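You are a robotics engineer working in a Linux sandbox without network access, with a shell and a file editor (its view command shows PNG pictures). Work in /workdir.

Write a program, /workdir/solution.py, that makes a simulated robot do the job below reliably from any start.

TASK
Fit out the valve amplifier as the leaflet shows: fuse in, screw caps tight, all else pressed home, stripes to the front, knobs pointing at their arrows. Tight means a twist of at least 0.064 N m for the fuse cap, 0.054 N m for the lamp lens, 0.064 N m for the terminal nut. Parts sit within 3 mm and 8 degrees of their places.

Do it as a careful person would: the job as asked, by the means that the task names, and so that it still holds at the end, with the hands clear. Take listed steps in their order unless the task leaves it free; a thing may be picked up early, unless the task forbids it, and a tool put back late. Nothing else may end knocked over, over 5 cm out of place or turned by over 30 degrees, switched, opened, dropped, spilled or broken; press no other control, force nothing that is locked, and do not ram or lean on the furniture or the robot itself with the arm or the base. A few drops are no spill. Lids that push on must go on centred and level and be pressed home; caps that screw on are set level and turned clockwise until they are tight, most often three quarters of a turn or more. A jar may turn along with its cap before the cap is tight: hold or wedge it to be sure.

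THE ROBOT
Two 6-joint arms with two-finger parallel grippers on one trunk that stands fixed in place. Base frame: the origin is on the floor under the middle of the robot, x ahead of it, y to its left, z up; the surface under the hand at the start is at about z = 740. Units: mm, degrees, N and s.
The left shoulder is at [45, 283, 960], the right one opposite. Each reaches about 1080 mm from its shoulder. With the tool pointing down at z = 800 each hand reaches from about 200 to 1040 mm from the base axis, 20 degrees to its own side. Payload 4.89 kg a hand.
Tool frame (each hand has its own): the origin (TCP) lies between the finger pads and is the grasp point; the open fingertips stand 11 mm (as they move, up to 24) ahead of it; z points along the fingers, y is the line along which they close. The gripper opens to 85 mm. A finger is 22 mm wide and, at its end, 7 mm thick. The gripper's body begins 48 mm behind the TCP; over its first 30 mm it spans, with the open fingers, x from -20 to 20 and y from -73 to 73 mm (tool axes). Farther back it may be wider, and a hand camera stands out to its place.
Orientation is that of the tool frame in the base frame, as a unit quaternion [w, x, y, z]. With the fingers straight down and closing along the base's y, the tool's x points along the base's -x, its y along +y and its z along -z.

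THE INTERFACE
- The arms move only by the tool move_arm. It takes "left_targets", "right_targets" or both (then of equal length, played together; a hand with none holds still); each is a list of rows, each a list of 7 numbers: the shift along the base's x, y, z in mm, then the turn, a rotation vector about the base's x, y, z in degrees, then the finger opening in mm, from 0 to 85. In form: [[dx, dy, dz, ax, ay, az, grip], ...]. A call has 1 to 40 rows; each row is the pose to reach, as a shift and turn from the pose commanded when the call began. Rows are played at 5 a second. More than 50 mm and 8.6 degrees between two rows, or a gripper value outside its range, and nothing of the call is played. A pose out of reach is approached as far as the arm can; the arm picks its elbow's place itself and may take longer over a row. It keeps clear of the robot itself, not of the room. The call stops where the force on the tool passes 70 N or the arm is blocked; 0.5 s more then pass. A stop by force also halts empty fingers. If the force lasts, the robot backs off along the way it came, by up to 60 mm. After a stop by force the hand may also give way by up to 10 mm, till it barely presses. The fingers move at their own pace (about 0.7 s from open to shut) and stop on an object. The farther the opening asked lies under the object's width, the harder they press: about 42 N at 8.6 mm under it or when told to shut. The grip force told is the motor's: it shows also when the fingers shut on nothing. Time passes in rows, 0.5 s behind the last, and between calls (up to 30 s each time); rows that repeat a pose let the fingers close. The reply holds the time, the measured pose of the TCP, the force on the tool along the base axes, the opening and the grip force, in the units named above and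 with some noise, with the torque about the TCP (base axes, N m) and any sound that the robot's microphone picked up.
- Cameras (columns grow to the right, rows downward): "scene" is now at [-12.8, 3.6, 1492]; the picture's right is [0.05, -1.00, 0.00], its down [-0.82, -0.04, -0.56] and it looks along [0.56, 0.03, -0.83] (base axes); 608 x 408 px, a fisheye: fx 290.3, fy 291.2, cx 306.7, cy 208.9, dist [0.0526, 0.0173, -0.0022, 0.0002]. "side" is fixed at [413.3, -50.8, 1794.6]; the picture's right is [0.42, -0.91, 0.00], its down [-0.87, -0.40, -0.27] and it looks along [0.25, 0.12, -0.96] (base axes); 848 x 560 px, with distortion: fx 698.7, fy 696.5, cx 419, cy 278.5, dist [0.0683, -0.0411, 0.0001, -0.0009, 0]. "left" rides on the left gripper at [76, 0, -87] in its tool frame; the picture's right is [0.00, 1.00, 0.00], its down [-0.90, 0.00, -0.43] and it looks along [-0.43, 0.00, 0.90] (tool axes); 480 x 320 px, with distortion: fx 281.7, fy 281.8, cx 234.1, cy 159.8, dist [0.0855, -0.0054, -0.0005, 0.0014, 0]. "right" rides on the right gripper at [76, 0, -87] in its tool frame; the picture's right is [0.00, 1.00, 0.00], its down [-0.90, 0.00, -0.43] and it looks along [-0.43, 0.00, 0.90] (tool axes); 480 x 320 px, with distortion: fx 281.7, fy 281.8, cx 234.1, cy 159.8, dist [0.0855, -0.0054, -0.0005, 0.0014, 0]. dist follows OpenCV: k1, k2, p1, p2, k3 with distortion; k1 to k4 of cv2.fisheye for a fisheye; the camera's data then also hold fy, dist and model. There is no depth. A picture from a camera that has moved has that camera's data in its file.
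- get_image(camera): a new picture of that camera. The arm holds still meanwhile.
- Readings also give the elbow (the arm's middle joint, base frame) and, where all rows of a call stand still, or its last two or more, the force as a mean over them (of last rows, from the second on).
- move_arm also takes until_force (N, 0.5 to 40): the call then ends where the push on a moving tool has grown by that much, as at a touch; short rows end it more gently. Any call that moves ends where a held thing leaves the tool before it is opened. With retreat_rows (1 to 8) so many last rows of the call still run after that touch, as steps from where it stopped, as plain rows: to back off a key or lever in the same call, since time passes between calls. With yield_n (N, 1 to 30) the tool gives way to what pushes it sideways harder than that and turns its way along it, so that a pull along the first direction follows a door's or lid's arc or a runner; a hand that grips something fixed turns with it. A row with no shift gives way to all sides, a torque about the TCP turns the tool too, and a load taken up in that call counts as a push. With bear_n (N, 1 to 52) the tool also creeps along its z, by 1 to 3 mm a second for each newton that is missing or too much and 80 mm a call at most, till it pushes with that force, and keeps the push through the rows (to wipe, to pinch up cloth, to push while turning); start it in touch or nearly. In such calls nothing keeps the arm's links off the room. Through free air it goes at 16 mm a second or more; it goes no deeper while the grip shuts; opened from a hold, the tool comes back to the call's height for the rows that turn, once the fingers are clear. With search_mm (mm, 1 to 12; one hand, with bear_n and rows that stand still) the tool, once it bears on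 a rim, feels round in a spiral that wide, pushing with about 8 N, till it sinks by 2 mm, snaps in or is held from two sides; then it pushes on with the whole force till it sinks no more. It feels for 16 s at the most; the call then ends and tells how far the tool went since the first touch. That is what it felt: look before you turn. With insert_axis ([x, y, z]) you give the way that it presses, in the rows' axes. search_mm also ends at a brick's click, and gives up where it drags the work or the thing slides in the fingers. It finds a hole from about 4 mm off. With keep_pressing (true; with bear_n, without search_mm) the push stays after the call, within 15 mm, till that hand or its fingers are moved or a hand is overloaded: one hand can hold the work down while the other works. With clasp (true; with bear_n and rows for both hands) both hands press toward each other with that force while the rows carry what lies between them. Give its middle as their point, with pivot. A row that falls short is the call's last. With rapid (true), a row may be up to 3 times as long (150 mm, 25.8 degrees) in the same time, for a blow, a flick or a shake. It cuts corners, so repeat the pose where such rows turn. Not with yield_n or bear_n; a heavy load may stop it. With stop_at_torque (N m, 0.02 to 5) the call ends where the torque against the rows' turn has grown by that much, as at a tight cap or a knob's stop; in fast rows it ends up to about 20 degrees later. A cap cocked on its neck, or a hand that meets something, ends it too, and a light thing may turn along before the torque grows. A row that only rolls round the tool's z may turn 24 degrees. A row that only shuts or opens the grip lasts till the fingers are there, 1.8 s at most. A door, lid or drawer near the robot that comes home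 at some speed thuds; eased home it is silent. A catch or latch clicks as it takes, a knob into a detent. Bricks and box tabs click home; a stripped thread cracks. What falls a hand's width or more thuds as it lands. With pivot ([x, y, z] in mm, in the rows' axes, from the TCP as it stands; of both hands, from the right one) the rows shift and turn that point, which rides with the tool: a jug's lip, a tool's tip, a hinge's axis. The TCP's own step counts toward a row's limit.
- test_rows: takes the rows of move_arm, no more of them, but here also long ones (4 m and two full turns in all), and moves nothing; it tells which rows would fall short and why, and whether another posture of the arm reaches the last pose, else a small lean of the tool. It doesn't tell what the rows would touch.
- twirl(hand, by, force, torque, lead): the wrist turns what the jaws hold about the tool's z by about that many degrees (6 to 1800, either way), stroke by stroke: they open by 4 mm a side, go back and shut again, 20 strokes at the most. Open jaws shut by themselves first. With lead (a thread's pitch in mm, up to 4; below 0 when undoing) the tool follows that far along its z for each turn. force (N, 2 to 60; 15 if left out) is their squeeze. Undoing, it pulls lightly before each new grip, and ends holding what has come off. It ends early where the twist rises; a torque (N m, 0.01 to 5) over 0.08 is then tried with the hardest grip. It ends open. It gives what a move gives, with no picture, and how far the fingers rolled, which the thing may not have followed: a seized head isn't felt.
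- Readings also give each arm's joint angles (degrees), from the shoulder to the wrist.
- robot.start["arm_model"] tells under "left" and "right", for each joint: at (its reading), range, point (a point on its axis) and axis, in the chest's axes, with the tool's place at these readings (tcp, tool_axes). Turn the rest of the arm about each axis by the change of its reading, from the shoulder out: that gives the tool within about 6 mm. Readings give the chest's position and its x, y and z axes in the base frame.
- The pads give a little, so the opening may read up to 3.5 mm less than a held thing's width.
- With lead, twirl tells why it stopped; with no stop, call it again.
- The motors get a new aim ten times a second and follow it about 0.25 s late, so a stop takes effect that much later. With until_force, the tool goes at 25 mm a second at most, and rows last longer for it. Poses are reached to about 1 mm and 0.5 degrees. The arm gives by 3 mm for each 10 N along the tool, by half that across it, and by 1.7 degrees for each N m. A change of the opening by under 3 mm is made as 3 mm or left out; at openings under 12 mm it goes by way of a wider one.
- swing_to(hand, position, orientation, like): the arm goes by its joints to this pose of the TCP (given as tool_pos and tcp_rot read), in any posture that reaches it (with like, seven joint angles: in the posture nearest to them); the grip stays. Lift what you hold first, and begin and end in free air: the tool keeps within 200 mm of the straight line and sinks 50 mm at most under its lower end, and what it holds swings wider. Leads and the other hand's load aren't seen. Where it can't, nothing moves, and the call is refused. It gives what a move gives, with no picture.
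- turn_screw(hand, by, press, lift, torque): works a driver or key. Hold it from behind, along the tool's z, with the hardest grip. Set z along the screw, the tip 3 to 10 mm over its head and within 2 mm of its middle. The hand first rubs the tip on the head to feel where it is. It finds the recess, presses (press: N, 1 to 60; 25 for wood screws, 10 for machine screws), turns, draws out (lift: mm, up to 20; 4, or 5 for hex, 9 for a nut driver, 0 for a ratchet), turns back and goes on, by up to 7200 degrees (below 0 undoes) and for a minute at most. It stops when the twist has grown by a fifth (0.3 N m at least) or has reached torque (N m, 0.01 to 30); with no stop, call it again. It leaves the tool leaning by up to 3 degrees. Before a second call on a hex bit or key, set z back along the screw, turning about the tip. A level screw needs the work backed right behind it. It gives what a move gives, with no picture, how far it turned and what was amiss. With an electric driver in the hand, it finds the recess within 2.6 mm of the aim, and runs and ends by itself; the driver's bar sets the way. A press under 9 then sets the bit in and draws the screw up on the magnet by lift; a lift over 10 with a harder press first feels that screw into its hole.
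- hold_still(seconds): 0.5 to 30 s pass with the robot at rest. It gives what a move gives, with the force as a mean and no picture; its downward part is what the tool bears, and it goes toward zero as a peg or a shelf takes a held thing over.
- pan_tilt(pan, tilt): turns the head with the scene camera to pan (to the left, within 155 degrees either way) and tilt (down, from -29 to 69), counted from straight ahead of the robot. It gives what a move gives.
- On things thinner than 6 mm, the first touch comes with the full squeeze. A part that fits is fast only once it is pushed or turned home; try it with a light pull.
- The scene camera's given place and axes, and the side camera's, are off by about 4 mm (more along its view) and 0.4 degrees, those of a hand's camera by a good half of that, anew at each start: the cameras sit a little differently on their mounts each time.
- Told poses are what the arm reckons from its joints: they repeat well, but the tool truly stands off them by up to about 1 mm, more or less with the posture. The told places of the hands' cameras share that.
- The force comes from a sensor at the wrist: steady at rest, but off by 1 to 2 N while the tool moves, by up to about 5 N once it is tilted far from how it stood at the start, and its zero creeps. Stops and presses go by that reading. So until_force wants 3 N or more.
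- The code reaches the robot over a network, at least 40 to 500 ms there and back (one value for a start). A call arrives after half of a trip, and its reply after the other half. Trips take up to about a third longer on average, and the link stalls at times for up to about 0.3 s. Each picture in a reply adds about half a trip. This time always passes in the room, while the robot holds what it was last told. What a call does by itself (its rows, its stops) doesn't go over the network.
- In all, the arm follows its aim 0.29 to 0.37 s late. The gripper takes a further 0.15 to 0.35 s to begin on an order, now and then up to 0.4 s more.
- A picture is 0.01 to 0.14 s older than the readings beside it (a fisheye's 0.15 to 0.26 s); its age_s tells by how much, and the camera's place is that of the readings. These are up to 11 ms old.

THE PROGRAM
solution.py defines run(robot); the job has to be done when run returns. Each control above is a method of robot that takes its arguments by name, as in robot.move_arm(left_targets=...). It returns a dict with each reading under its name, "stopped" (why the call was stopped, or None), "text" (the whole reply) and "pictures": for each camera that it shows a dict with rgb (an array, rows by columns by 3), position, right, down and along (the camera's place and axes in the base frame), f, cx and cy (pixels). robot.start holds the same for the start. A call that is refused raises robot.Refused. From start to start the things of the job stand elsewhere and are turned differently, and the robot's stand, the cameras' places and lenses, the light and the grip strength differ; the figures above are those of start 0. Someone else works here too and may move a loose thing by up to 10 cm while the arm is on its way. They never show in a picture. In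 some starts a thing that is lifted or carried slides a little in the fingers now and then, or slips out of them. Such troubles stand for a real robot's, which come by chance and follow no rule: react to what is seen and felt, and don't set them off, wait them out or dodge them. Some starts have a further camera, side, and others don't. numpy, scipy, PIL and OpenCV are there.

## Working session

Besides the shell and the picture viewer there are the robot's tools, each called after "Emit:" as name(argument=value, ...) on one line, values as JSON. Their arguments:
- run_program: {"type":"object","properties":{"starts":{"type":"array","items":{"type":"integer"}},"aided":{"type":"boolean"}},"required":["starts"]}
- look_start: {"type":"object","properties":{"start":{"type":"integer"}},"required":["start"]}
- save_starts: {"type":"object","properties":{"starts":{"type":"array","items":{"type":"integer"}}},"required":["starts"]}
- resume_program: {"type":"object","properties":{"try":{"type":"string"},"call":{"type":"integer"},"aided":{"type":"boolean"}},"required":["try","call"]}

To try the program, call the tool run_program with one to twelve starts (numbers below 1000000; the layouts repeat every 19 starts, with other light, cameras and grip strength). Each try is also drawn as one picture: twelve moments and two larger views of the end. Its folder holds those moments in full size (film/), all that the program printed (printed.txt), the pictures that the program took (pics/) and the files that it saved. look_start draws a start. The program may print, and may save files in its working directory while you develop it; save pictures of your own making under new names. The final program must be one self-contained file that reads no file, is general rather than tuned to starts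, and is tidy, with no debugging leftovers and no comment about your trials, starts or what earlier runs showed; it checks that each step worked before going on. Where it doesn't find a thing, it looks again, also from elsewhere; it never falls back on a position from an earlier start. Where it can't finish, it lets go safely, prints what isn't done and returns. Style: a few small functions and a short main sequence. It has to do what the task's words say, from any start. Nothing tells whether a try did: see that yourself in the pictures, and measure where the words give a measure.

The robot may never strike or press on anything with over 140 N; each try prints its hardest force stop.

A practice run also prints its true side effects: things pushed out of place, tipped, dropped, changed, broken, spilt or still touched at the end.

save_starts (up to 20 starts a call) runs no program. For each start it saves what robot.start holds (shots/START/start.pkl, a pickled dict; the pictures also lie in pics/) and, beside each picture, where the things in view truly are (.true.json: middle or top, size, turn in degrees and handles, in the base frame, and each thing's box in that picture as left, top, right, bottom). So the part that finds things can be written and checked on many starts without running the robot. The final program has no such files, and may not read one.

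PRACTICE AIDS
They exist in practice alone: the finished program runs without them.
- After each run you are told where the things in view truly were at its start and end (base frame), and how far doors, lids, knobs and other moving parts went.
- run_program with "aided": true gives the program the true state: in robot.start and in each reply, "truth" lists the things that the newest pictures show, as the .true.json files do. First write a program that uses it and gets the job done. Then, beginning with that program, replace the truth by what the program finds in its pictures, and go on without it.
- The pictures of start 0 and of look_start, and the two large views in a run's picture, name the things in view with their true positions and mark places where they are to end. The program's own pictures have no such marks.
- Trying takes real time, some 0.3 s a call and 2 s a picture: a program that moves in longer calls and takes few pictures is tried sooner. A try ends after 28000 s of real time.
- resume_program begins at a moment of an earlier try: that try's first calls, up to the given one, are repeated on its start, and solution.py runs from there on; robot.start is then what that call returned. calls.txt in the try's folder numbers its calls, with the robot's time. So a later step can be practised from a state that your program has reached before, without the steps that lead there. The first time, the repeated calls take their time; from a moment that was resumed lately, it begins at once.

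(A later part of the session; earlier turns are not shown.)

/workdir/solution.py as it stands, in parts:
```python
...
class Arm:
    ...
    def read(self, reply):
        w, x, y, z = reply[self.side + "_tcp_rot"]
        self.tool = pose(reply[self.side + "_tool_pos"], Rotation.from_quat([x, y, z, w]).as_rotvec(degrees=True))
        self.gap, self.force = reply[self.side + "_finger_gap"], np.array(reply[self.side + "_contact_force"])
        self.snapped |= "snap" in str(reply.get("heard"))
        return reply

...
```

```bash
cd /workdir; sed -n 760,1200p solution.py
```

```text
        return abs(self.place[2, 2]) < 0.7

    @property
    def inverted(self):
        return self.place[2, 2] < -0.7

    @property
    def middle(self):
        return carry(self.place, UP * self.kind.height / 2)

    @property
    def top(self):
        return self.middle[2] + (self.kind.radius if self.lies else self.kind.height / 2)

    @property
    def lift(self):
        """How far it has to be lifted to be clear of what it rests on or in."""
        return 14 + (0 if self.lies else 16 if self.kind is FUSE else self.kind.pins)

    def solids(self):
        kind = self.kind
        shoulder = min(max(z for r, z in kind.profile if r > 0.85 * kind.radius) + 5, kind.height)
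        tiers = [(1, 0, shoulder), (0.8, shoulder, kind.height), (0.5, -kind.pins, 0)]
        return [drum(share * kind.radius, bottom, top).moved(self.place) for share, bottom, top in tiers if top > bottom]

    def flipped(self):
        return self.place @ pose(UP * self.kind.height, (180, 0, 0))

    def best_of(self, views):
        return sorted((v for v in views if v.shows(self.middle)), key=lambda v: np.linalg.norm(v.eye - self.middle))[:6]

    def matches(self, other):
        return self.kind is other.kind and np.linalg.norm(self.middle - other.middle) < 15

    def refit(self, views, reach, solids=()):
        """Correct the pose by the views; returns the number of outline points that were in sight."""
        def outline(eye):
            rows = lathe_outline(self.kind.profile, eye)
            return rows[carry(self.place, rows[:, :3])[:, 2] > floor]

        floor = TABLE + SHELF if self.kind is FUSE and abs(self.middle[2] - TABLE - SHELF) < 2 else 0
        moves = SLIDING * [[1], [1], [80 / self.kind.height]] if self.lies else SLIDING[:2]
        self.place, self.quality, seen = fit(views, outline, self.place, moves, reach, solids)
        return seen

    def weakest_side(self, views, solids=()):
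        """How well the outline shows on that one of the part's four sides where it shows worst."""
        kind, sums, counts = self.kind, np.zeros(4), np.zeros(4)
        hidden = [view.in_front(solids, self.middle) for view in views]
        for t in trace(views, partial(lathe_outline, kind.profile), self.place, 0, hidden):
            out = (t.local / (kind.radius, kind.radius, kind.height / 2) - UP) @ self.place[:3, :3].T
            sides = np.round((bearing(out) - self.lies * bearing(self.place[:3, 2])) / 90).astype(int) % 4
            sums, counts = sums + np.bincount(sides, t.support(), 4), counts + np.bincount(sides, minlength=4)
        return (sums / counts.clip(4)).min()

    def has_tint(self, views, solids=()):
        kind = self.kind
        if kind.tint is None:
            return True
        inside = carry(self.place, [0.3 * kind.radius * spoke(a) + UP * kind.height * z
                                    for a in (0, 120, 240) for z in np.linspace(0.2, 0.8, 5)])
        seen = np.vstack([v.sample(v.project(inside)[None])[0][v.shows(inside, v.in_front(solids, self.middle))] for v in views])
        if not len(seen):
            return False
        red, green, blue = np.log(np.median(seen, 0) + 8)
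        misses = np.outer(np.linspace(1, 2, 11), kind.tint) - (red - green, blue - green)
        return np.linalg.norm(misses, axis=1).min() < 0.16 + 0.3 * np.hypot(*kind.tint)

    def mark_in(self, view, solids=()):
        """How plainly the view shows the stripe or pointer, and by how much it stands off the part's x."""
        radius, height = np.linspace(*self.kind.mark, 8).T[..., None, None]
        angles = np.arange(-180.0, 180)
        lanes = [carry(self.place, radius * spoke(angles) + side * spoke(angles + 90) + UP * height) for side in (-3, 0, 3)]
        left, mid, right = (np.log(view.sample(view.project(lane)).min(-1).clip(0) + 12) for lane in lanes)
        outward = UP if np.ptp(height) == 0 else spoke(angles)
        facing = (unit(view.eye - lanes[1]) * (outward @ self.place[:3, :3].T)).sum(-1)
        shown = view.shows(lanes[1], view.in_front(solids, lanes[1].mean((0, 1)))) & (facing > 0.2)
        score = ((mid - np.maximum(left, right)) * shown).sum(0) / np.maximum(shown.sum(0), 4)
        offsets = wrap(angles - angles[score.argmax()])
        weights = (score - 0.4 * score.max()).clip(1e-9) * (np.abs(offsets) < 30)
        return score.max(), angles[score.argmax()] + np.average(offsets, weights=weights)

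    def pattern(self, views, solids=()):
        """How much the bottom's face looks like one, with pins or a dark hollow: 0 if it is unseen, less if it is plain."""
        face = carry(self.place, [r * self.kind.radius * spoke(a) for r in (0.15, 0.35, 0.55, 0.75) for a in range(0, 360, 20)])
        for view in views:
            shown, square = view.shows(face, view.in_front(solids, face[0])), unit(face[0] - view.eye) @ self.place[:3, 2]
            if square > 0.15 and shown.mean() > 0.8:
                shades = np.log((view.sample(view.project(face[shown])[None]).clip(0) + 8) / (np.median(view.rgb) + 8))
                return square * (shades.std() - 0.3 * np.percentile(shades.mean(-1), 20) - 0.45)
        return 0


def flat_outline(kind, lies):
    """The level above its floor at which a part shows best from above, and its outline there."""
    if not lies:
        radius, level = max(((r, z) for r, z in kind.profile if r > 0.85 * kind.radius), key=lambda corner: corner[1])
        return level, arc(0, radius, np.arange(0, 360, 7.5))
    half, radius = kind.height / 2, kind.radius
    flanks = [line((-half, y * radius, 0), (half, y * radius, 0), 16) for y in (-1, -1, -0.7, -0.35, 0, 0.35, 0.7, 1, 1)]
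    ends = [line((x * half, -radius, 0), (x * half, radius, 0), 9) for x in (-1.3, -1.15, -1, -1, 1, 1, 1.15, 1.3)]
    return radius, np.vstack(flanks + ends)


def spot_parts(views, kinds, floor, spread, allowed, solids):
    """Whatever may be one of these kinds of part, standing or lying at the level floor where allowed."""
    grid, fields, parts = level_grid(*spread, floor, 1.3), {}, []
    allowed = allowed(grid)
    for kind, lies in product(kinds, (False, True)):
        level, rows = flat_outline(kind, lies)
        step = round(level / 4) * 4
        if step not in fields:
            fields[step] = edge_field(views, grid + UP * step, solids)
        yaws = np.arange(0, 180, 300 / kind.height) if lies else [0]
        size = int(np.linalg.norm(rows[:, :2], axis=1).max() / 1.3)
        handicap = 0.5 * busyness(fields[step], size + 7, size + 15)
        for place, score in sightings(fields[step], grid, rows, yaws, 20, allowed, handicap):
            part = Part(kind, lying_pose(kind, place[:3, 3] + UP * level, bearing(place[:3, 0])) if lies else place, score=score)
            near = part.best_of(views)
            if score > 0.12 and len(near) > 1 and part.has_tint(near, solids) and part.refit(near, 8 if lies else 4, solids) > 20:
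                parts.append(part)
    return parts


# ---------------------------------------------------------------- the bench

SURVEY_ROWS = [[(440, y, 1010, 0, 0) for y in (437, 312, 187, 62)],
               [(630, y, 1010, 0, 0) for y in (62, 187, 312, 437)],
               [(850, 350, 1010, -90, 0), (830, 110, 1010, -100, 0), (850, 150, 1010, 80, 0)]]
SCAN_ROW = [(610, y, 1110, 0, 25) for y in range(50, 800, 100)]
CRUISE = 940.0
DECK_LOOKS = [(130, -25, 0), (90, 0, 0), (0, 0, 50), (0, 20, -50), (-90, 0, 0), (-130, -25, 0)]


class Clutter:
    """Whatever else stands on the bench, as columns under the points that a scan found.

    Just behind the farthest of them a wall is reckoned with, and things that may hang on it.
    """
    PITCH, LOW, SHAPE = 7.0, np.array([200, -950, TABLE]), np.array([150, 272, 60])

    def __init__(self, points):
        x, y, z = self.cells(points)
        tops = np.full(self.SHAPE[:2], -1)
        np.maximum.at(tops, (x, y), z)
        tops[[0, -1]] = tops[:, [0, -1]] = -1
        free = np.arange(self.SHAPE[2]) > tops[..., None]
        far = int(np.percentile(x, 99.5)) if len(x) else self.SHAPE[0] - 1
        free[far + 5:] = free[far:, :, -4:] = False
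        self.room = distance_transform_edt(free, self.PITCH).astype(np.float32)

    def cells(self, points):
        return tuple(np.moveaxis(((points - self.LOW) / self.PITCH).round().astype(int).clip(0, self.SHAPE - 1), -1, 0))

    def distance(self, points):
        return self.room[self.cells(points)]


class Bench:
    """What is known of the things on the bench, and how the hands get about among them."""

    def __init__(self, robot):
        self.arms = [Arm(robot, "left"), Arm(robot, "right")]
        self.active = None
        self.chassis = self.rack = self.area = None
        self.cloud = np.zeros((0, 3))
        self.clutter = Clutter(self.cloud)
        self.loose = []         # the parts that wait
        self.fitted = []        # the seats that are done
        self.attempts = Counter()
        self.first_views, self.first_parts = [], []
        self.doubts = []        # sightings that did not bear a closer look

    def fixtures(self):
        known = [(self.chassis, CHASSIS), (self.rack, [RACK])]
        return [solid.moved(place) for place, solids in known if place is not None for solid in solids]

    def solids(self, without=None):
        parts = self.loose + [Part(seat.kind, seat.place(self.chassis)) for seat in self.fitted]
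        return self.fixtures() + [solid for part in parts if part is not without for solid in part.solids()]

    def room(self, arm, stances, gap, solids, load=(), enough=12.0, leeway=0.0):
        """How far the hand, its wrist and its load stay from everything, for each stance; below 0 if out of reach."""
        room = np.where(arm.leeway(stances) > leeway, enough, -99.0)
        if room.max(initial=0) > 0:
            tools, balls = tool_pose(stances[room > 0]), np.vstack([hand_balls(round(gap)), *load])
            points = np.concatenate([carry(tools, balls[:, :3]), arm.links(tools)[0]], 1)
            radii = np.r_[balls[:, 3], 60, 60, 65]
            free = np.minimum(points[..., 2] - TABLE, self.clutter.distance(points)) - radii
            room[room > 0] = np.minimum(free, clearance(solids + TRUNK, points, radii, enough)).min(1)
        return room

    def route(self, arm, goal, give):
        """The corners of the lowest free way to the goal, or None. It may pass the arm's reckoned limits by give."""
        start, goal, solids = arm.stance, arm.unwound(goal), self.solids()
        load = [solid.moved(inverse(arm.tool) @ pose(-sag * UP)).balls()
                for solid in (arm.load.solids() if arm.load else ()) for sag in (0, 12)]
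        leeway = min(0, arm.leeway(start), arm.leeway(goal)) - give

        def room(a, b):
            return self.room(arm, between(a, b, 10, 5), arm.gap, solids, load, leeway=leeway).min()

        def way_out(end, height):
            """The stance at that height over the end, if the way between them is free."""
            over = arm.within_reach(raised(end, max(height - end[2], 0)))
            return over if room(end, over) > np.clip(room(end, end) - 3, -50, 1) else None

        lowest = min(start[2], goal[2])
        if np.abs(goal - start).max() < 10 or (lowest > CRUISE or np.hypot(*(goal - start)[:2]) < 60) and room(start, goal) > 9:
            return [goal]
        for height in np.arange(lowest if load else max(lowest, CRUISE), 1130, 15):
            up, over = way_out(start, height), way_out(goal, height)
            if up is not None and over is not None and room(up, over) > 9:
                return [up, over, goal]
        hub = np.r_[520, 150 * arm.sign, 1050, (start[3] + goal[3]) / 2, 0]
        up, over = (next((way for way in (way_out(end, height) for height in np.arange(1050, TABLE, -15))
                          if way is not None and room(way, hub) > 9), None) for end in (start, goal))
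        return None if up is None or over is None else [up, hub, over, goal]

    def travel(self, arm, goal, grip=None):
        """Take the arm to the goal, with the other one out of its way."""
        if self.active not in (None, arm):
            self.park(self.active)
        self.active = arm
        if grip is not None and grip < arm.grip:
            arm.set_grip(grip)
        corners = self.route(arm, goal, 4) or self.route(arm, goal, 50)
        if not corners:
            raise Trouble(f"no free way for the {arm.side} arm")
        for corner in corners:
            if np.abs(corner - arm.stance).max() > 0.9:
                arm.glide(corner)
        if grip is not None and grip > arm.grip:
            arm.set_grip(grip)

    def park(self, arm):
        self.active = arm
        self.travel(arm, arm.mirrored(PARKED))
        self.active = None

    def look_from(self, arm, stance):
        self.travel(arm, arm.within_reach(stance), 85)
        return arm.look()

    def look_at(self, point, toward, distance, without=None):
        """A picture of the point, from as near to that direction and distance as a hand can get."""
        solids, options = self.solids(without), []
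        heading, lean, away = np.array(list(product(range(-180, 180, 15), range(-30, 31, 15), distance + np.arange(0, 160, 50)))).T
        stances = np.c_[np.zeros((len(away), 3)), heading, lean]
        cameras = tool_pose(stances) @ MOUNT
        back = -cameras[:, :3, :3] @ unit(np.array([0, -0.08, 1]))
        stances[:, :3] = point + back * away[:, None] - cameras[:, :3, 3]
        sight = point + back[:, None] * np.arange(15, distance, 6)[:, None]
        hidden = (np.minimum(clearance(solids, sight), self.clutter.distance(sight)).min(1) / -8 + 1).clip(0, 2)
        cost = np.degrees(np.arccos((back @ unit(toward)).clip(-1, 1))) + 0.15 * away + 0.1 * np.abs(lean) + 30 * hidden
        for arm in self.arms:
            room = np.min([self.room(arm, raised(stances, share * (CRUISE - stances[:, 2]).clip(0)), 85, self.solids(),
                                     enough=15, leeway=-40 * share) for share in (0, 1)], 0)
            total = cost + arm.strain(stances) + 12 * (arm is not self.active) + 1000 * (room < 14)
            options.append((total.min(), arm, stances[total.argmin()]))
        total, arm, stance = min(options, key=lambda option: option[0])
        if total > 1000:
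            raise Trouble("no hand gets a look there")
        return self.look_from(arm, stance)

    def survey(self):
        """Look over the whole bench, and find the chassis, the rack and the parts that are still to go in."""
        first = self.area is None
        rows = SURVEY_ROWS + [SCAN_ROW] * first
        for arm in self.arms:
            self.park(arm)
        halves = [[[self.look_from(arm, arm.mirrored(s)) for s in row] for row in rows] for arm in self.arms]
        rows = [sorted(left + right, key=lambda view: view.eye[1]) for left, right in zip(*halves)]
        views = rows[0] + rows[1] + rows[2]
        chassis = find_plate(views, DECK_MARKS, self.chassis)
        rack = None if chassis is None else find_plate(views, RACK_MARKS, self.rack, [s.moved(chassis) for s in CHASSIS])
        if rack is None:
            raise Trouble("the chassis or the rack is not to be seen")
        self.chassis = chassis
        self.put_rack(rack)
        if first:
            self.loose = [Part(kind, rack @ upright(at, 180), keyed=True) for kind, *at in RACK_STOCK]
            self.sift(scan([rows[0], rows[1], rows[3]]))
            for arm in reversed(self.arms):
                self.set_up_camera(arm)
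            self.sift(scan([rows[0], rows[1], rows[3]]))
            self.put_rack(fit(views, lambda eye: RACK_MARKS, rack, PLATE_MOVES, 4, self.fixtures()[:-1])[0])
        self.take_stock(views)
        self.sift(self.cloud)
        if first:
            corners = [solid.corners() for solid in self.solids()]
            self.area = Delaunay(np.vstack(corners)[:, :2])
            self.first_views, self.first_parts = views, [replace(part) for part in self.loose]

    def put_rack(self, rack):
        """Take note of the rack's pose. What stands in it goes along; parts that stand in nothing are forgotten."""
        self.loose = [part for part in self.loose if part.place[2, 3] > TABLE + 3 and not part.lies
                      and self.doubts_on(part) < 2]
        for part in self.loose:
            if RACK.moved(self.rack).distance(part.place[:3, 3]) < 2:
                part.place = rack @ inverse(self.rack) @ part.place
        self.rack = rack

    def sift(self, cloud):
        """Strike the points of known things from a scan, which leaves the clutter."""
        if len(cloud):
            self.cloud = cloud[clearance(self.solids(), cloud * [1, 1, 0] + UP * (TABLE + 10)) > 14]
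        self.clutter = Clutter(self.cloud)

    def set_up_camera(self, arm):
        middle, views = self.chassis[:3, 3], []
        for turn, lean, aside in DECK_LOOKS:
            heading = bearing(middle - arm.shoulder) + turn * arm.sign
            place = middle + aside * self.chassis[:3, 0] - (3 * lean + 20) * spoke(heading)
            stances = np.array([arm.within_reach(np.r_[place[:2], z, heading, lean]) for z in range(930, 1050, 20)])
            views.append(self.look_from(arm, stances[(self.room(arm, stances, 85, self.solids()) > 11).argmax()]))
        self.chassis = calibrate(views, self.chassis)

    def take_stock(self, views):
        """Find the parts that are still missing: on the table, or else on the rack or the chassis."""
        wanted = Counter(seat.kind for seat in SEATS if seat not in self.fitted) - Counter(part.kind for part in self.loose)
        slabs = self.fixtures()[0], self.fixtures()[-1]
        floors = [(TABLE, BENCH, lambda grid: clearance(slabs, grid + UP) > 5)]
        for slab in slabs[::-1][:2 if self.first_views else 1]:
            corners = slab.corners()
            floors.append((corners[:, 2].max(), (corners.min(0), corners.max(0)), lambda grid, s=slab: s.distance(grid) < 1))
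        rated = []
        for floor, spread, allowed in floors:
            solids = [solid for solid in self.solids() if solid.corners()[:, 2].max() > floor + 3]
            parts = spot_parts(views, list(+wanted), floor, spread, allowed, solids)
            rated += [(self.merit(part, views, solids), part) for part in parts]
            self.adopt(rated, wanted, 0.05)
        self.adopt(rated, wanted, 0.01)

    def adopt(self, rated, wanted, least):
        for merit, part in sorted(rated, key=lambda pair: -pair[0]):
            if wanted[part.kind] > 0 and merit > least and clearance(self.solids(), part.middle[None])[0] > 0.6 * part.kind.radius:
                wanted[part.kind] -= 1
                self.loose.append(part)

    def doubts_on(self, part):
        return sum(map(part.matches, self.doubts))

    def merit(self, part, views, solids):
        """How far a sighting is to be trusted."""
        top, views = np.r_[part.middle[:2], part.top], part.best_of(views)
        sights = [top + np.outer(np.arange(35, 400, 5), unit(view.eye - top)) for view in views]
        merit = part.score * (part.quality + part.weakest_side(views, solids)) / 2
        merit *= sum(self.clutter.distance(sight).min() > 4 for sight in sights) / max(len(sights), 1)
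        if merit < 0.035:
            return 0
        side, chassis_side = carry(inverse(self.rack), [part.middle, self.chassis[:3, 3]])[:, 1]
        beyond_rack = side * np.sign(chassis_side) < -100
        remote = np.linalg.norm(part.middle - self.chassis[:3, 3]) > 550
        unusual = part.lies != (part.kind in (CAN, CAPACITOR)) and part.kind is not FUSE_CAP
        merit *= 0.5 ** sum([beyond_rack, remote, unusual, 1.5 * self.doubts_on(part)])
        return merit * 0.4 * (part.kind.tint is not None) if self.is_stranger(part) else merit

    def is_stranger(self, part):
        """Whether the sighting is of something that was there from the first, and was not one of the parts."""
        if not self.first_views or any(map(part.matches, self.first_parts)):
            return False
        then = replace(part)
        then.refit(part.best_of(self.first_views), 2)
        return then.quality > 0.7 * part.quality


# ---------------------------------------------------------------- planning

@dataclass
class Move:
    """Take the part with this stance, and bring it to the target pose."""
    arm: Arm
    pick: np.ndarray
    width: float
    opening: float
    target: np.ndarray
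    cost: float


def grasps(part):
    """Rows of stance, width, cost and span for all the ways in which the fingers may take the part where it is."""
    kind, ways, place = part.kind, [], part.flipped() if part.inverted else part.place
    width, length = 2 * kind.radius, kind.height + kind.pins
    if part.lies:
        top = bearing(place[:3, 2])
        shares = {0.5: 0.4, 0.62: 0.6, 0.38: 1.4, 0.75: 1.6, 0.25: 4, 0.85: 8, 0.15: 8}     # of its length, and their costs
        for share, turn, lean in product(shares, (0, 180), (0, 15, 25, 35, 45, 55, -15, -25, -35, -45, -55)):
            ways.append((share * kind.height, top + turn, lean, width, shares[share], width))
        for skew, turn, lean in product((15, -15, 30, -30), (0, 180), (0, 10, -10)):
            span = (width + 22 * abs(spoke(skew)[1])) / spoke(skew)[0]
            ways.append((kind.height / 2, top + turn + skew, lean, width, 6 + abs(skew) / 5, span))
        for turn, lean in product((90, -90), range(-30, 31, 5)) if length < 72 else ():
            ways.append((length / 2 - kind.pins, top + turn, lean, length, 4, length))
    else:
        leans = (35, -35, 55, -55) if part.inverted else (0, 2, -2, 4, -4) if kind.lead else (0, 8, -8, 20, -20)
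        for hold, turn, lean in product(kind.holds, np.arange(kind.flats / 2, 360, kind.flats or 15), leans):
            cost = 3 * kind.holds.index(hold) + 3 * (lean != 0) + abs(lean) / (2 if kind.lead else 8)
            ways.append((hold, bearing(place[:3, 0]) + turn, lean, width, cost, width))
    along, heading, lean, width, cost, span = np.array(ways, float).T
    corner, cosine = 11 * np.abs(np.sin(np.radians(lean))), np.cos(np.radians(lean))
    depth = np.minimum(7, (kind.radius - min(2.5, kind.radius / 2) - corner) / cosine) if part.lies else 0
    stances = np.c_[carry(place, np.outer(along if part.lies else along + corner, UP)), heading, lean]
    return np.c_[backed(stances, fingertip(width) - depth), width, cost, span]


def settled(part, stance):
    """The part's pose once the fingers have shut on it, which draws a lying part into line with them."""
    skew = wrap(stance[3] - bearing(part.place[:3, 2]), 90) * part.lies
    return upright(part.middle, skew) @ pose(-part.middle) @ part.place


def standoff(stance, gap, top):
    """How far the hand has to draw back for its fingertips to be well over the level top."""
    lean = np.radians(stance[..., 4])
    return (top + 12 + 11 * np.abs(np.sin(lean)) - stance[..., 2]) / np.cos(lean) + fingertip(gap)


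def access(bench, arm, stances, gap, top, lift, solids, turns=()):
    """The room that the hand has at each stance, when it draws back from there, when it lifts and when it turns."""
    room = bench.room(arm, stances, gap, solids)
    ways = [(backed(stances, share * standoff(stances, gap, top)), 0) for share in (1, 0.6, 0.3)] + [(raised(stances, lift), 0)]
    for way, leeway in ways + [(stances + [0, 0, 0, turn, 0], -15) for turn in turns]:
        room[room > 0] = np.minimum(room[room > 0], bench.room(arm, way[room > 0], gap, solids, leeway=leeway))
    return room


def crowding(room):
    return np.where(room > 1.2, 30 / room.clip(1.2, 10), np.inf)


def possible_picks(bench, arm, part, solids):
    """Rows of stance, width, cost and opening for the grasps that the arm can get at."""
    rows, picks = grasps(part), []
    for span, spare in product(np.unique(rows[:, 7]), (14, 7)):
        some, opening = rows[rows[:, 7] == span], min(max(span + spare, 15), 85)
        room = access(bench, arm, some[:, :5], opening, part.top, part.lift, solids)
        cost = some[:, 6] + crowding(room) + arm.strain(some[:, :5]) + 4 * (spare < 10) + (arm is not bench.active)
        cost += 6 * (np.abs(wrap(some[:, None, :5] - arm.tried)) < [25, 25, 25, 20, 12]).all(2).sum(1)
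        picks.append(np.c_[some[:, :6], cost, np.full(len(some), opening)])
    picks = np.vstack(picks)
```

```bash
cd /workdir; sed -n 1200,1640p solution.py
```

```text
    picks = np.vstack(picks)
    return picks[np.isfinite(picks[:, 6])]


def moves_to(bench, arm, part, picks, goal, solids, seat=None):
    """The moves that bring the part to where goal is and into its posture, cheapest first."""
    kind = part.kind
    tilts = (0,) if goal.lies == part.lies else (-90, 90)
    index, turn, tilt = np.array(list(product(range(len(picks)), range(0, 360, 15), tilts)), int).reshape(-1, 3).T
    holds = (inverse(tool_pose(picks[:, :5])) @ [settled(part, pick) for pick in picks])[index]
    headings = picks[index, 3] + turn + (0 if part.lies else bearing(goal.place[:3, 0]) - bearing(part.place[:3, 0]))
    puts = np.c_[np.zeros((len(index), 3)), wrap(headings), picks[index, 4] + tilt]
    targets = tool_pose(puts) @ holds
    puts[:, :3] = goal.middle - carry(targets, UP[None] * kind.height / 2)[:, 0]
    targets[:, :3, 3] += puts[:, :3]
    cost = picks[index, 6] + np.abs(puts[:, 4]) / 20
    fits = (np.abs(targets[:, 2, 2] - goal.place[2, 2]) < 0.1) & (np.abs(puts[:, 4]) < 66)
    if seat and kind.period and (part.keyed or not kind.mark):
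        fits &= np.abs(wrap(turn, kind.period)) < 1
        cost += 4 * ((holds[:, :3, 0] @ [1, 0, 0] < 0.55) & bool(kind.mark) & (not kind.flats))
    for width in np.unique(picks[:, 5]):
        some = np.flatnonzero(fits & (picks[index, 5] == width))
        _, sample, same = np.unique(puts[some].round(), axis=0, return_index=True, return_inverse=True)
        stances = puts[some[sample]]
        lift, turns = (seat.hover, range(-STROKE, 0, 30) if seat.turns else ()) if seat else (goal.lift, ())
        room = access(bench, arm, stances, width + 9, goal.top, lift, solids, turns)
        cost[some] += (crowding(room) + arm.strain(stances))[same.ravel()]
    order = [i for i in np.argsort(cost) if fits[i] and np.isfinite(cost[i])]
    _, firsts = np.unique(np.round(bearing(targets[order, :3, 2 if goal.lies else 0]) / 45), return_index=True)
    return [Move(arm, picks[index[i], :5], *picks[index[i], [5, 7]], targets[i], cost[i]) for i in np.take(order, np.sort(firsts))]


def open_spots(bench, near, solids):
    """A few places among the known things, clear of the table's front edge and with much room round them."""
    spots = level_grid(*BENCH, TABLE, 15).reshape(-1, 3)
    for toward_edge in (0, 50):
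        spots = spots[bench.area.find_simplex(spots[:, :2] - (toward_edge, 0)) >= 0]
    room = np.minimum(clearance(solids, spots + 10 * UP, enough=100), bench.clutter.distance(spots + 10 * UP))
    worth, chosen = np.where(room > 40, room - 0.1 * np.linalg.norm(spots - near, axis=1), -np.inf), []
    while len(chosen) < 6 and np.isfinite(worth.max()):
        chosen.append(spots[worth.argmax()])
        worth[np.linalg.norm(spots - chosen[-1], axis=1) < 80] = -np.inf
    return chosen


def resting_places(bench, part, seat, lies, solids):
    """Where the part may wait between two grasps: on the table, or with its pins in a hole of the rack."""
    kind = part.kind
    if kind.pins and not lies:
        holes = RACK_HOLES if kind is CAPACITOR else [(x, y, z) for k, x, y, z in RACK_STOCK if k is kind]
        rests = [Part(kind, bench.rack @ upright(hole)) for hole in holes]
        return [rest for rest in rests if clearance(solids, rest.middle[None])[0] > kind.radius]
    spots = open_spots(bench, (part.middle + seat.place(bench.chassis)[:3, 3]) / 2, solids)
    return [Part(kind, lying_pose(kind, spot + UP * kind.radius, 0) if lies else upright(spot)) for spot in spots]


def first_move(bench, part, seat, regrasps, solids):
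    """The first move of a way into the seat with so many regrasps, or None."""
    if regrasps < part.lies + 2 * part.inverted:
        return None
    picks = [(arm, possible_picks(bench, arm, part, solids)) for arm in bench.arms]

    def moves(goal, seat=None):
        found = [move for arm, rows in picks if len(rows) for move in moves_to(bench, arm, part, rows, goal, solids, seat)]
        return sorted(found, key=lambda move: move.cost)[:4]

    if not regrasps:
        return next(iter(moves(Part(part.kind, seat.place(bench.chassis)), seat)), None)
    rests = resting_places(bench, part, seat, part.inverted or part.lies and regrasps > 1, solids)
    for move in sorted((move for rest in rests for move in moves(rest)), key=lambda move: move.cost)[:12]:
        if first_move(bench, Part(part.kind, move.target, keyed=part.keyed and not part.lies), seat, regrasps - 1, solids):
            return move


# ---------------------------------------------------------------- looking closely

PLAIN = 0.3     # the contrast from which a stripe or pointer counts as seen


def locate(bench, part, views):
    """Correct a loose part's pose by close views, or else by one more from above."""
    def shows(views):
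        best = least = 0.18 if part.lies or part.kind.height > 30 else 0.26
        for reach in (6, 11, 16) if part.lies else (6,):
            seen = replace(before)
            if seen.refit(views, reach, bench.solids(part)) >= 15 and seen.quality - reach / 300 > best:
                part.place, best = seen.place, seen.quality - reach / 300
        return best > least

    before = replace(part)
    if not shows(views) and not shows([bench.look_at(part.middle, UP, 150, part)]):
        bench.doubts.append(before)
        raise Trouble(f"the {part.kind.name} is not where it was seen")


def read_mark(part, view, solids, held=False):
    """Turn a standing part's pose to where the view shows its mark; returns how squarely that was seen, 0 to 1."""
    if part.lies or part.inverted or not part.kind.mark:
        return 0
    contrast, turn = part.mark_in(view, solids)
    turned = part.place @ upright(0, turn)
    square = abs(unit((view.eye - part.middle)[:2]) @ turned[:2, 0]) * (contrast > PLAIN)
    doubt = 3.5 if held and square > 0.6 else 0 if square > 0.8 else 12
    if square > 0 and (abs(turn) > doubt or not part.keyed):
        part.place, part.keyed = turned, True
    return square


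def has_slid(arm, view):
    """Whether the view shows a short held part to have slid in the fingers; if so, its pose is corrected."""
    part = arm.load
    moves = np.c_[[spoke(arm.stance[3]), UP, 0.15 * arm.tool[:3, 1]], np.zeros((3, 3))]
    place, quality, _ = fit([view], lambda eye: lathe_outline(part.kind.profile, eye), pose(-4 * UP) @ part.place, moves, 12)
    slide, ray = (place - part.place)[:3, 3], unit(part.middle - view.eye)
    if part.kind.height > 30 or quality < 0.4 or np.linalg.norm(slide - 0.7 * (slide @ ray) * ray) < 2.8:
        return False
    part.place, part.keyed = place, False
    return True


def find_mark(bench, part):
    """Go round a standing part until its mark has been seen from straight ahead."""
    front, glimpses = bearing(np.array([300, 0, 0]) - part.middle), 0
    for angle in (0, 120, -120, 60, -60, 180, 0):
        side = part.place[:3, 0] if part.keyed else spoke(front + angle)
        if part.kind.flats:
            side = 0.4 * side * np.sign(side @ spoke(front))
        view = bench.look_at(part.middle, UP + 1.2 * side, 150, part)
        locate(bench, part, [view])
        square = read_mark(part, view, bench.solids(part))
        glimpses += square > 0
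        if square > 0.8 or glimpses > 1:
            return
    bench.doubts.append(replace(part))
    raise Trouble(f"the mark of the {part.kind.name} is not to be seen")


def find_bottom(bench, part):
    """Look at both ends of a lying part: its top is the plainer one."""
    views = [bench.look_at(part.middle, UP + side * part.place[:3, 2], 160, part) for side in (-1, 1)]
    locate(bench, part, views)
    part.place = max(part.place, part.flipped(), key=lambda place: Part(part.kind, place).pattern(views, bench.solids(part)))


def refit_chassis(bench, view, covers):
    """The chassis's pose as this very view shows it, which takes out the arm's own error."""
    covers = covers + [solid for solid in bench.solids()[1:]]
    moves = np.vstack([SLIDING, SHIFTS[2]]) * [[1], [1], [0.3], [0.4]]
    chassis, quality, seen = fit([view], lambda eye: DECK_MARKS, bench.chassis, moves, 3, covers=covers)
    if seen > 25 and quality < 0.3:
        raise Trouble("the chassis is not where it was seen")
    return chassis if seen > 25 else bench.chassis


# ---------------------------------------------------------------- handling

# Tries at getting a part in: a shift ahead and aside, a turn, and how to feel about there, if at all.
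NEAR_DABS = [(x, y, 0, None) for x, y in ((0, 0), (1.3, 0), (-1.3, 0), (0, 1.3), (0, -1.3))]
HOLE_DABS = [(x, y, 0, None) for x, y in sorted(product((0, 2, -2, 4, -4), (0, 2, -2)), key=np.linalg.norm)]
TURNED_DABS = [(0, 0, turn, None) for turn in (5, -5, 10, -10)]
SEARCHES = [(0, 0, 0, Arm.search), (0, 0, 0, partial(Arm.search, spread=6))]
TALL_DABS = [HOLE_DABS[0], *TURNED_DABS[:2], *HOLE_DABS[1:5], *TURNED_DABS[2:], *HOLE_DABS[5:11], SEARCHES[0]]
TRIES = {CAPACITOR: SEARCHES + [(0, 0, turn, Arm.search) for turn in (7, -7)], RECTIFIER: TALL_DABS, OUTPUT: TALL_DABS,
         DRIVER: NEAR_DABS + [(x, y, -48, Arm.sweep) for x, y, *_ in NEAR_DABS] + SEARCHES[:1]}


def take_hold(bench, part, move):
    """Shut the fingers on the part as planned; declines if a last look shows it to lie otherwise."""
    arm, planned = move.arm, replace(part)
    arm.tried = np.vstack([arm.tried, move.pick, move.pick * [1, 1, 1, 1, -1] + [0, 0, 0, 180, 0]])
    bench.travel(arm, backed(move.pick, standoff(move.pick, move.opening, part.top)), move.opening)
    view = arm.look()
    locate(bench, part, [view])
    read_mark(part, view, bench.solids(part))
    if np.linalg.norm(part.middle - planned.middle) > 3 or np.linalg.norm(turn_between(planned.place, part.place)) > 8:
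        arm.tried = arm.tried[:-2]
        return False
    pick = stance_of(part.place @ inverse(planned.place) @ tool_pose(move.pick))
    bench.travel(arm, backed(pick, standoff(pick, move.opening, part.top)), move.opening)
    if arm.feel(pick, 6, 4):
        raise Trouble(f"the fingers met something on their way to the {part.kind.name}")
    arm.set_grip(0)
    if not -4.5 < arm.gap - move.width < 3:
        arm.set_grip(move.opening)
        bench.doubts.append(replace(part))
        raise Trouble(f"the fingers did not close on the {part.kind.name}")
    bench.loose.remove(part)
    arm.load, arm.origin = part, settled(part, pick)
    arm.hold = pose(carry(inverse(arm.tool), pick[:3]) * [1, 0, 1]) @ inverse(tool_pose(pick)) @ arm.origin
    return True


def lift(arm):
    if arm.feel(raised(arm.stance, arm.load.lift), 30, 4):
        raise Trouble(f"the {arm.load.kind.name} sticks")


def lower_into(arm, place, tries, slack, snaps=False):
    """Feel the held part down till it is within slack of the place, or has snapped in, or stands caught there."""
    def height():
        return arm.stance[2] - goal[2]

    def is_down():
        return arm.snapped or -3 < height() < slack

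    def has_entered():
        caught = not is_down() and arm.is_caught()
        if snaps and (caught or is_down()) and not arm.snapped:
            caught &= height() - 1.5 > arm.sink(goal[2], 18, 1)
        return caught or is_down()

    kind, hover = arm.load.kind, arm.stance[2]
    for ahead, aside, turn, feel_about in tries:
        shift = upright(0, arm.stance[3])[:3, :2] @ (ahead, aside)
        goal = arm.stance_for(pose(shift) @ place @ upright(0, turn))
        arm.glide(raised(goal, hover - goal[2]))
        arm.snapped = False
        touch = arm.sink(goal[2], 9 if snaps and kind.pins else 5)
        if has_entered():
            return
        if feel_about:
            feel_about(arm)
            if (is_down() or height() < touch - 2) and has_entered():
                return
        arm.rise(hover - arm.stance[2])
    arm.load.keyed = False
    raise Trouble(f"the {kind.name} does not go in")


def release(bench, arm, place):
    """Leave the held part at this pose: open the fingers, and draw them back gently."""
    part, arm.load = arm.load, None
    part.place, part.keyed = place, part.keyed and not part.lies
    bench.loose.append(part)
    arm.set_grip(max(arm.gap + 9, 15))
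    arm.glide(backed(arm.stance, standoff(arm.stance, arm.gap, part.top)), 3 if part.lies else 15)


def set_down(bench, arm, place):
    """Stand or lay the held part on the table, or put its pins in a hole of the rack."""
    rest, goal = Part(arm.load.kind, place), arm.stance_for(place)
    bench.travel(arm, raised(goal, rest.lift))
    if rest.lift > 14:
        lower_into(arm, place, HOLE_DABS, 7)
    else:
        arm.sink(goal[2] - 6, 4)
    release(bench, arm, pose((arm.load.middle - rest.middle) * [1, 1, 0]) @ place)


def screw_tight(bench, arm, seat):
    """Turn the held part down its thread until the twist has risen in two strokes running."""
    part, arm.load, stops = arm.load, None, 0
    bench.loose.append(part)
    for _ in range(int(360 * (seat.turns + 3) / STROKE)):
        stops = stops + 1 if arm.stroke(part.kind.lead) else 0
        if stops == 2:
            part.place, part.seated = seat.place(bench.chassis), True
            return arm.rise(standoff(arm.stance, arm.gap, part.top + seat.slack))
    raise Trouble(f"the {part.kind.name} does not screw down")


def install(bench, arm, seat, target):
    """Bring the held part into its seat and make it fast."""
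    part = arm.load
    bench.travel(arm, raised(arm.stance_for(seat.place(bench.chassis, target)), seat.hover))
    view = arm.look()
    if part.kind.pins:
        read_mark(part, view, [], held=True)
    slid = has_slid(arm, view)
    arm.hold = inverse(arm.tool) @ part.place
    if slid:
        return set_down(bench, arm, arm.origin)
    home = seat.place(refit_chassis(bench, view, part.solids()), target)
    bench.attempts[seat] += 1
    lower_into(arm, home, TRIES.get(part.kind, SEARCHES), seat.slack, seat.snaps)
    if seat.turns:
        screw_tight(bench, arm, seat)
    else:
        part.seated = True
        release(bench, arm, home)


def fingertip_over(bench, point, solids, way=0 * UP):
    """The arm and the stance that best set the shut fingertips on the point and can go that way from there."""
    heading, lean = np.array(list(product(range(0, 360, 15), (0, 8, -8, 16, -16, 25, -25))), float).T
    stances = np.c_[np.tile(point, (len(lean), 1)), heading, lean]
    stances[:, :3] -= (tool_pose(stances)[:, :3, 0] * 9 * np.sign(lean)[:, None])
    stances, options = backed(stances, fingertip(0)), []
    for arm in bench.arms:
        room = np.min([bench.room(arm, stances + np.r_[shift, 0, 0], 0, solids) for shift in (-2 * UP, 30 * UP, way)], 0)
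        cost = crowding(room) + arm.strain(stances) + np.abs(lean) + 4 * (arm is not bench.active)
        cost += np.abs(wrap(heading - arm.stance[3])) / 200 + np.abs(spoke(heading + 90) @ way) / 5
        options.append((cost.min(), arm, stances[cost.argmin()]))
    cost, arm, stance = min(options, key=lambda option: option[0])
    if not np.isfinite(cost):
        raise Trouble("no fingertip gets there")
    return arm, stance


def press(bench, part, seat, force):
    """Press on the top of the part in its seat; returns how far above home it stands."""
    top = carry(seat.place(bench.chassis), UP * seat.kind.height)
    arm, stance = fingertip_over(bench, top, [s for s in bench.solids(part) if s.distance(top) > 12])
    bench.travel(arm, raised(stance, seat.slack + 15), 0)
    height = arm.sink(stance[2], force)
    arm.rise(seat.slack + 15 - height)
    return height


def is_home(bench, part, seat):
    """Feel whether the seated part is home, pressing it there if it is a push fit, and see where a knob points."""
    for force in (25, 36) if seat.snaps else (4,):
        height = press(bench, part, seat, force)
        if height < 3:
            break
    if height < -3:
        bench.loose.remove(part)
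        raise Trouble(f"the {part.kind.name} is not in its seat")
    if part.kind is KNOB:
        find_mark(bench, part)
    part.seated = height < 3 and (part.kind is not KNOB or abs(turn_between(seat.place(bench.chassis), part.place)[2]) < 5)
    part.place = pose(UP * height * (height > 3)) @ part.place
    return part.seated


def inspect(bench):
    """Look over the fitted parts. Those that do not show plainly have to be checked again."""
    middle = carry(bench.chassis, UP * DECK)
    views = [bench.look_at(middle, UP + bench.chassis[:3, :3] @ side, 230) for side in ((-0.3, -0.5, 0), (0.3, -0.5, 0), (0, 0.3, 0))]
    for seat in [seat for seat in bench.fitted if seat.kind not in (FUSE, DRIVER)]:
        seen = Part(seat.kind, seat.place(bench.chassis))
        seen.refit(views, 0, [solid for solid in bench.solids() if np.hypot(*(solid.at[:2, 3] - seen.middle[:2])) > 5])
        if seen.quality < 0.28:
            bench.fitted.remove(seat)
            bench.loose.append(Part(seat.kind, seat.place(bench.chassis), keyed=True, seated=True))


def roll_out(bench, part):
    """Roll a hemmed-in part toward more room, under the shut fingertips."""
    def room_toward(way):
        points = part.middle + np.array([far * way + high * UP for far in (20, 40, 60) for high in (0, 70)])
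        return np.minimum(clearance(solids, points, enough=80), bench.clutter.distance(points)).sum()

    solids = bench.solids(part)
    way = max(spoke(bearing(part.place[:3, 2]) + np.array([90, -90])), key=room_toward)
    start = part.middle + UP * part.kind.radius - 7 * way
    arm, stance = fingertip_over(bench, start, solids, 30 * way)
    bench.travel(arm, raised(stance, 20), 0)
    arm.sink(stance[2], 3, 1)
    arm.feel(arm.stance + np.r_[30 * way - UP, 0, 0], 12)
    arm.rise(20)
    part.place = nudged(part.place, np.r_[11 * way, 0, 0, 0])


def let_go(bench):
    """After a trouble: put back what the hand holds, and draw the hand clear."""
    arm = bench.active
    if arm is None:
        return
    with suppress(Trouble):
        ways = [raised(arm.stance, 20)] if arm.load else [backed(arm.stance, 40), raised(arm.stance, 40)]
        arm.feel(max(ways, key=lambda stance: min(arm.leeway(stance), 0)), 20, 5)
    with suppress(Trouble):
        if arm.load:
            set_down(bench, arm, arm.origin)
    with suppress(Trouble):
        if arm.load:
            arm.sink(TABLE, 4, 3)
            release(bench, arm, arm.load.place)


# ---------------------------------------------------------------- the job

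def advance(bench, part, seat):
    """Bring the part into its seat, or else one step nearer to it. Tells whether the part was moved."""
    plans = ((regrasps, first_move(bench, part, seat, regrasps, bench.solids(part))) for regrasps in range(3))
    regrasps, move = next((plan for plan in plans if plan[1]), (0, None))
    if move is None and not part.lies:
        bench.doubts.append(replace(part))
        raise Trouble(f"the {part.kind.name} cannot be brought to its seat")
    if move is None:
        roll_out(bench, part)
    elif not take_hold(bench, part, move):
        return False
    elif seat.turns and seat.holds(part, bench.chassis):
        screw_tight(bench, move.arm, seat)
    elif regrasps:
        lift(move.arm)
        set_down(bench, move.arm, move.target)
    else:
        lift(move.arm)
        install(bench, move.arm, seat, move.target)
    return True


def fill(bench, seat):
    """See one part home in this seat."""
    parts = [part for part in bench.loose if part.kind is seat.kind]
    if not parts:
        raise Trouble(f"no {seat.kind.name} is to be seen")
    part = min(parts, key=lambda part: (not seat.holds(part, bench.chassis), bench.doubts_on(part), part.lies, part.middle[0]))
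    moved = True
    if bench.attempts[seat] % 3 == 2 and part.kind in (FUSE_CAP, CAPACITOR, CAN) and part.place[2, 3] < TABLE + DECK - 5:
        part.place = part.flipped()     # it has failed twice, so it may be standing on its head
    for _ in range(12):
        if part.seated and is_home(bench, part, seat):
            bench.loose.remove(part)
            return bench.fitted.append(seat)
        if part.lies and moved:
            find_bottom(bench, part)
        elif part.kind.mark and not (part.lies or part.inverted or part.keyed):
            find_mark(bench, part)
        moved = advance(bench, part, seat)
    raise Trouble(f"the {seat.kind.name} does not get home")


def fill_all(bench):
    for seat in SEATS:
        if seat not in bench.fitted:
            fill(bench, seat)


def run(robot):
    bench = Bench(robot)
    for _ in range(20):
        try:
            bench.survey()
            fill_all(bench)
            inspect(bench)
            fill_all(bench)
            break
        except (Trouble, robot.Refused) as trouble:
            print(f"Looking again: {trouble}.")
            let_go(bench)
    for arm in bench.arms:
        with suppress(Trouble):
            bench.park(arm)
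    undone = [seat.kind.name for seat in SEATS if seat not in bench.fitted]
    print("Not done: " + ", ".join(undone) if undone else "The amplifier is fitted out.")
```

```bash
cd /workdir; python - <<'E'
import ast,re
src=open('solution.py').read()
t=ast.parse(src)
names=[]
for n in ast.walk(t):
    if isinstance(n,(ast.Import,ast.ImportFrom)):
        names+= [a.asname or a.name for a in n.names]
    elif isinstance(n,(ast.FunctionDef,ast.ClassDef)):
        names.append(n.name)
for n in t.body:
    if isinstance(n,ast.Assign):
        for x in ast.walk(n.targets[0]):
            if isinstance(x,ast.Name): names.append(x.id)
for n in names:
    if len(re.findall(r'\b'+re.escape(n)+r'\b',src))<2: print('unused',n)
print(re.findall(r'open\(|truth|pickle',src))
E
cp solution.py dev/final_v1.py
```

```text
unused run
[]
```

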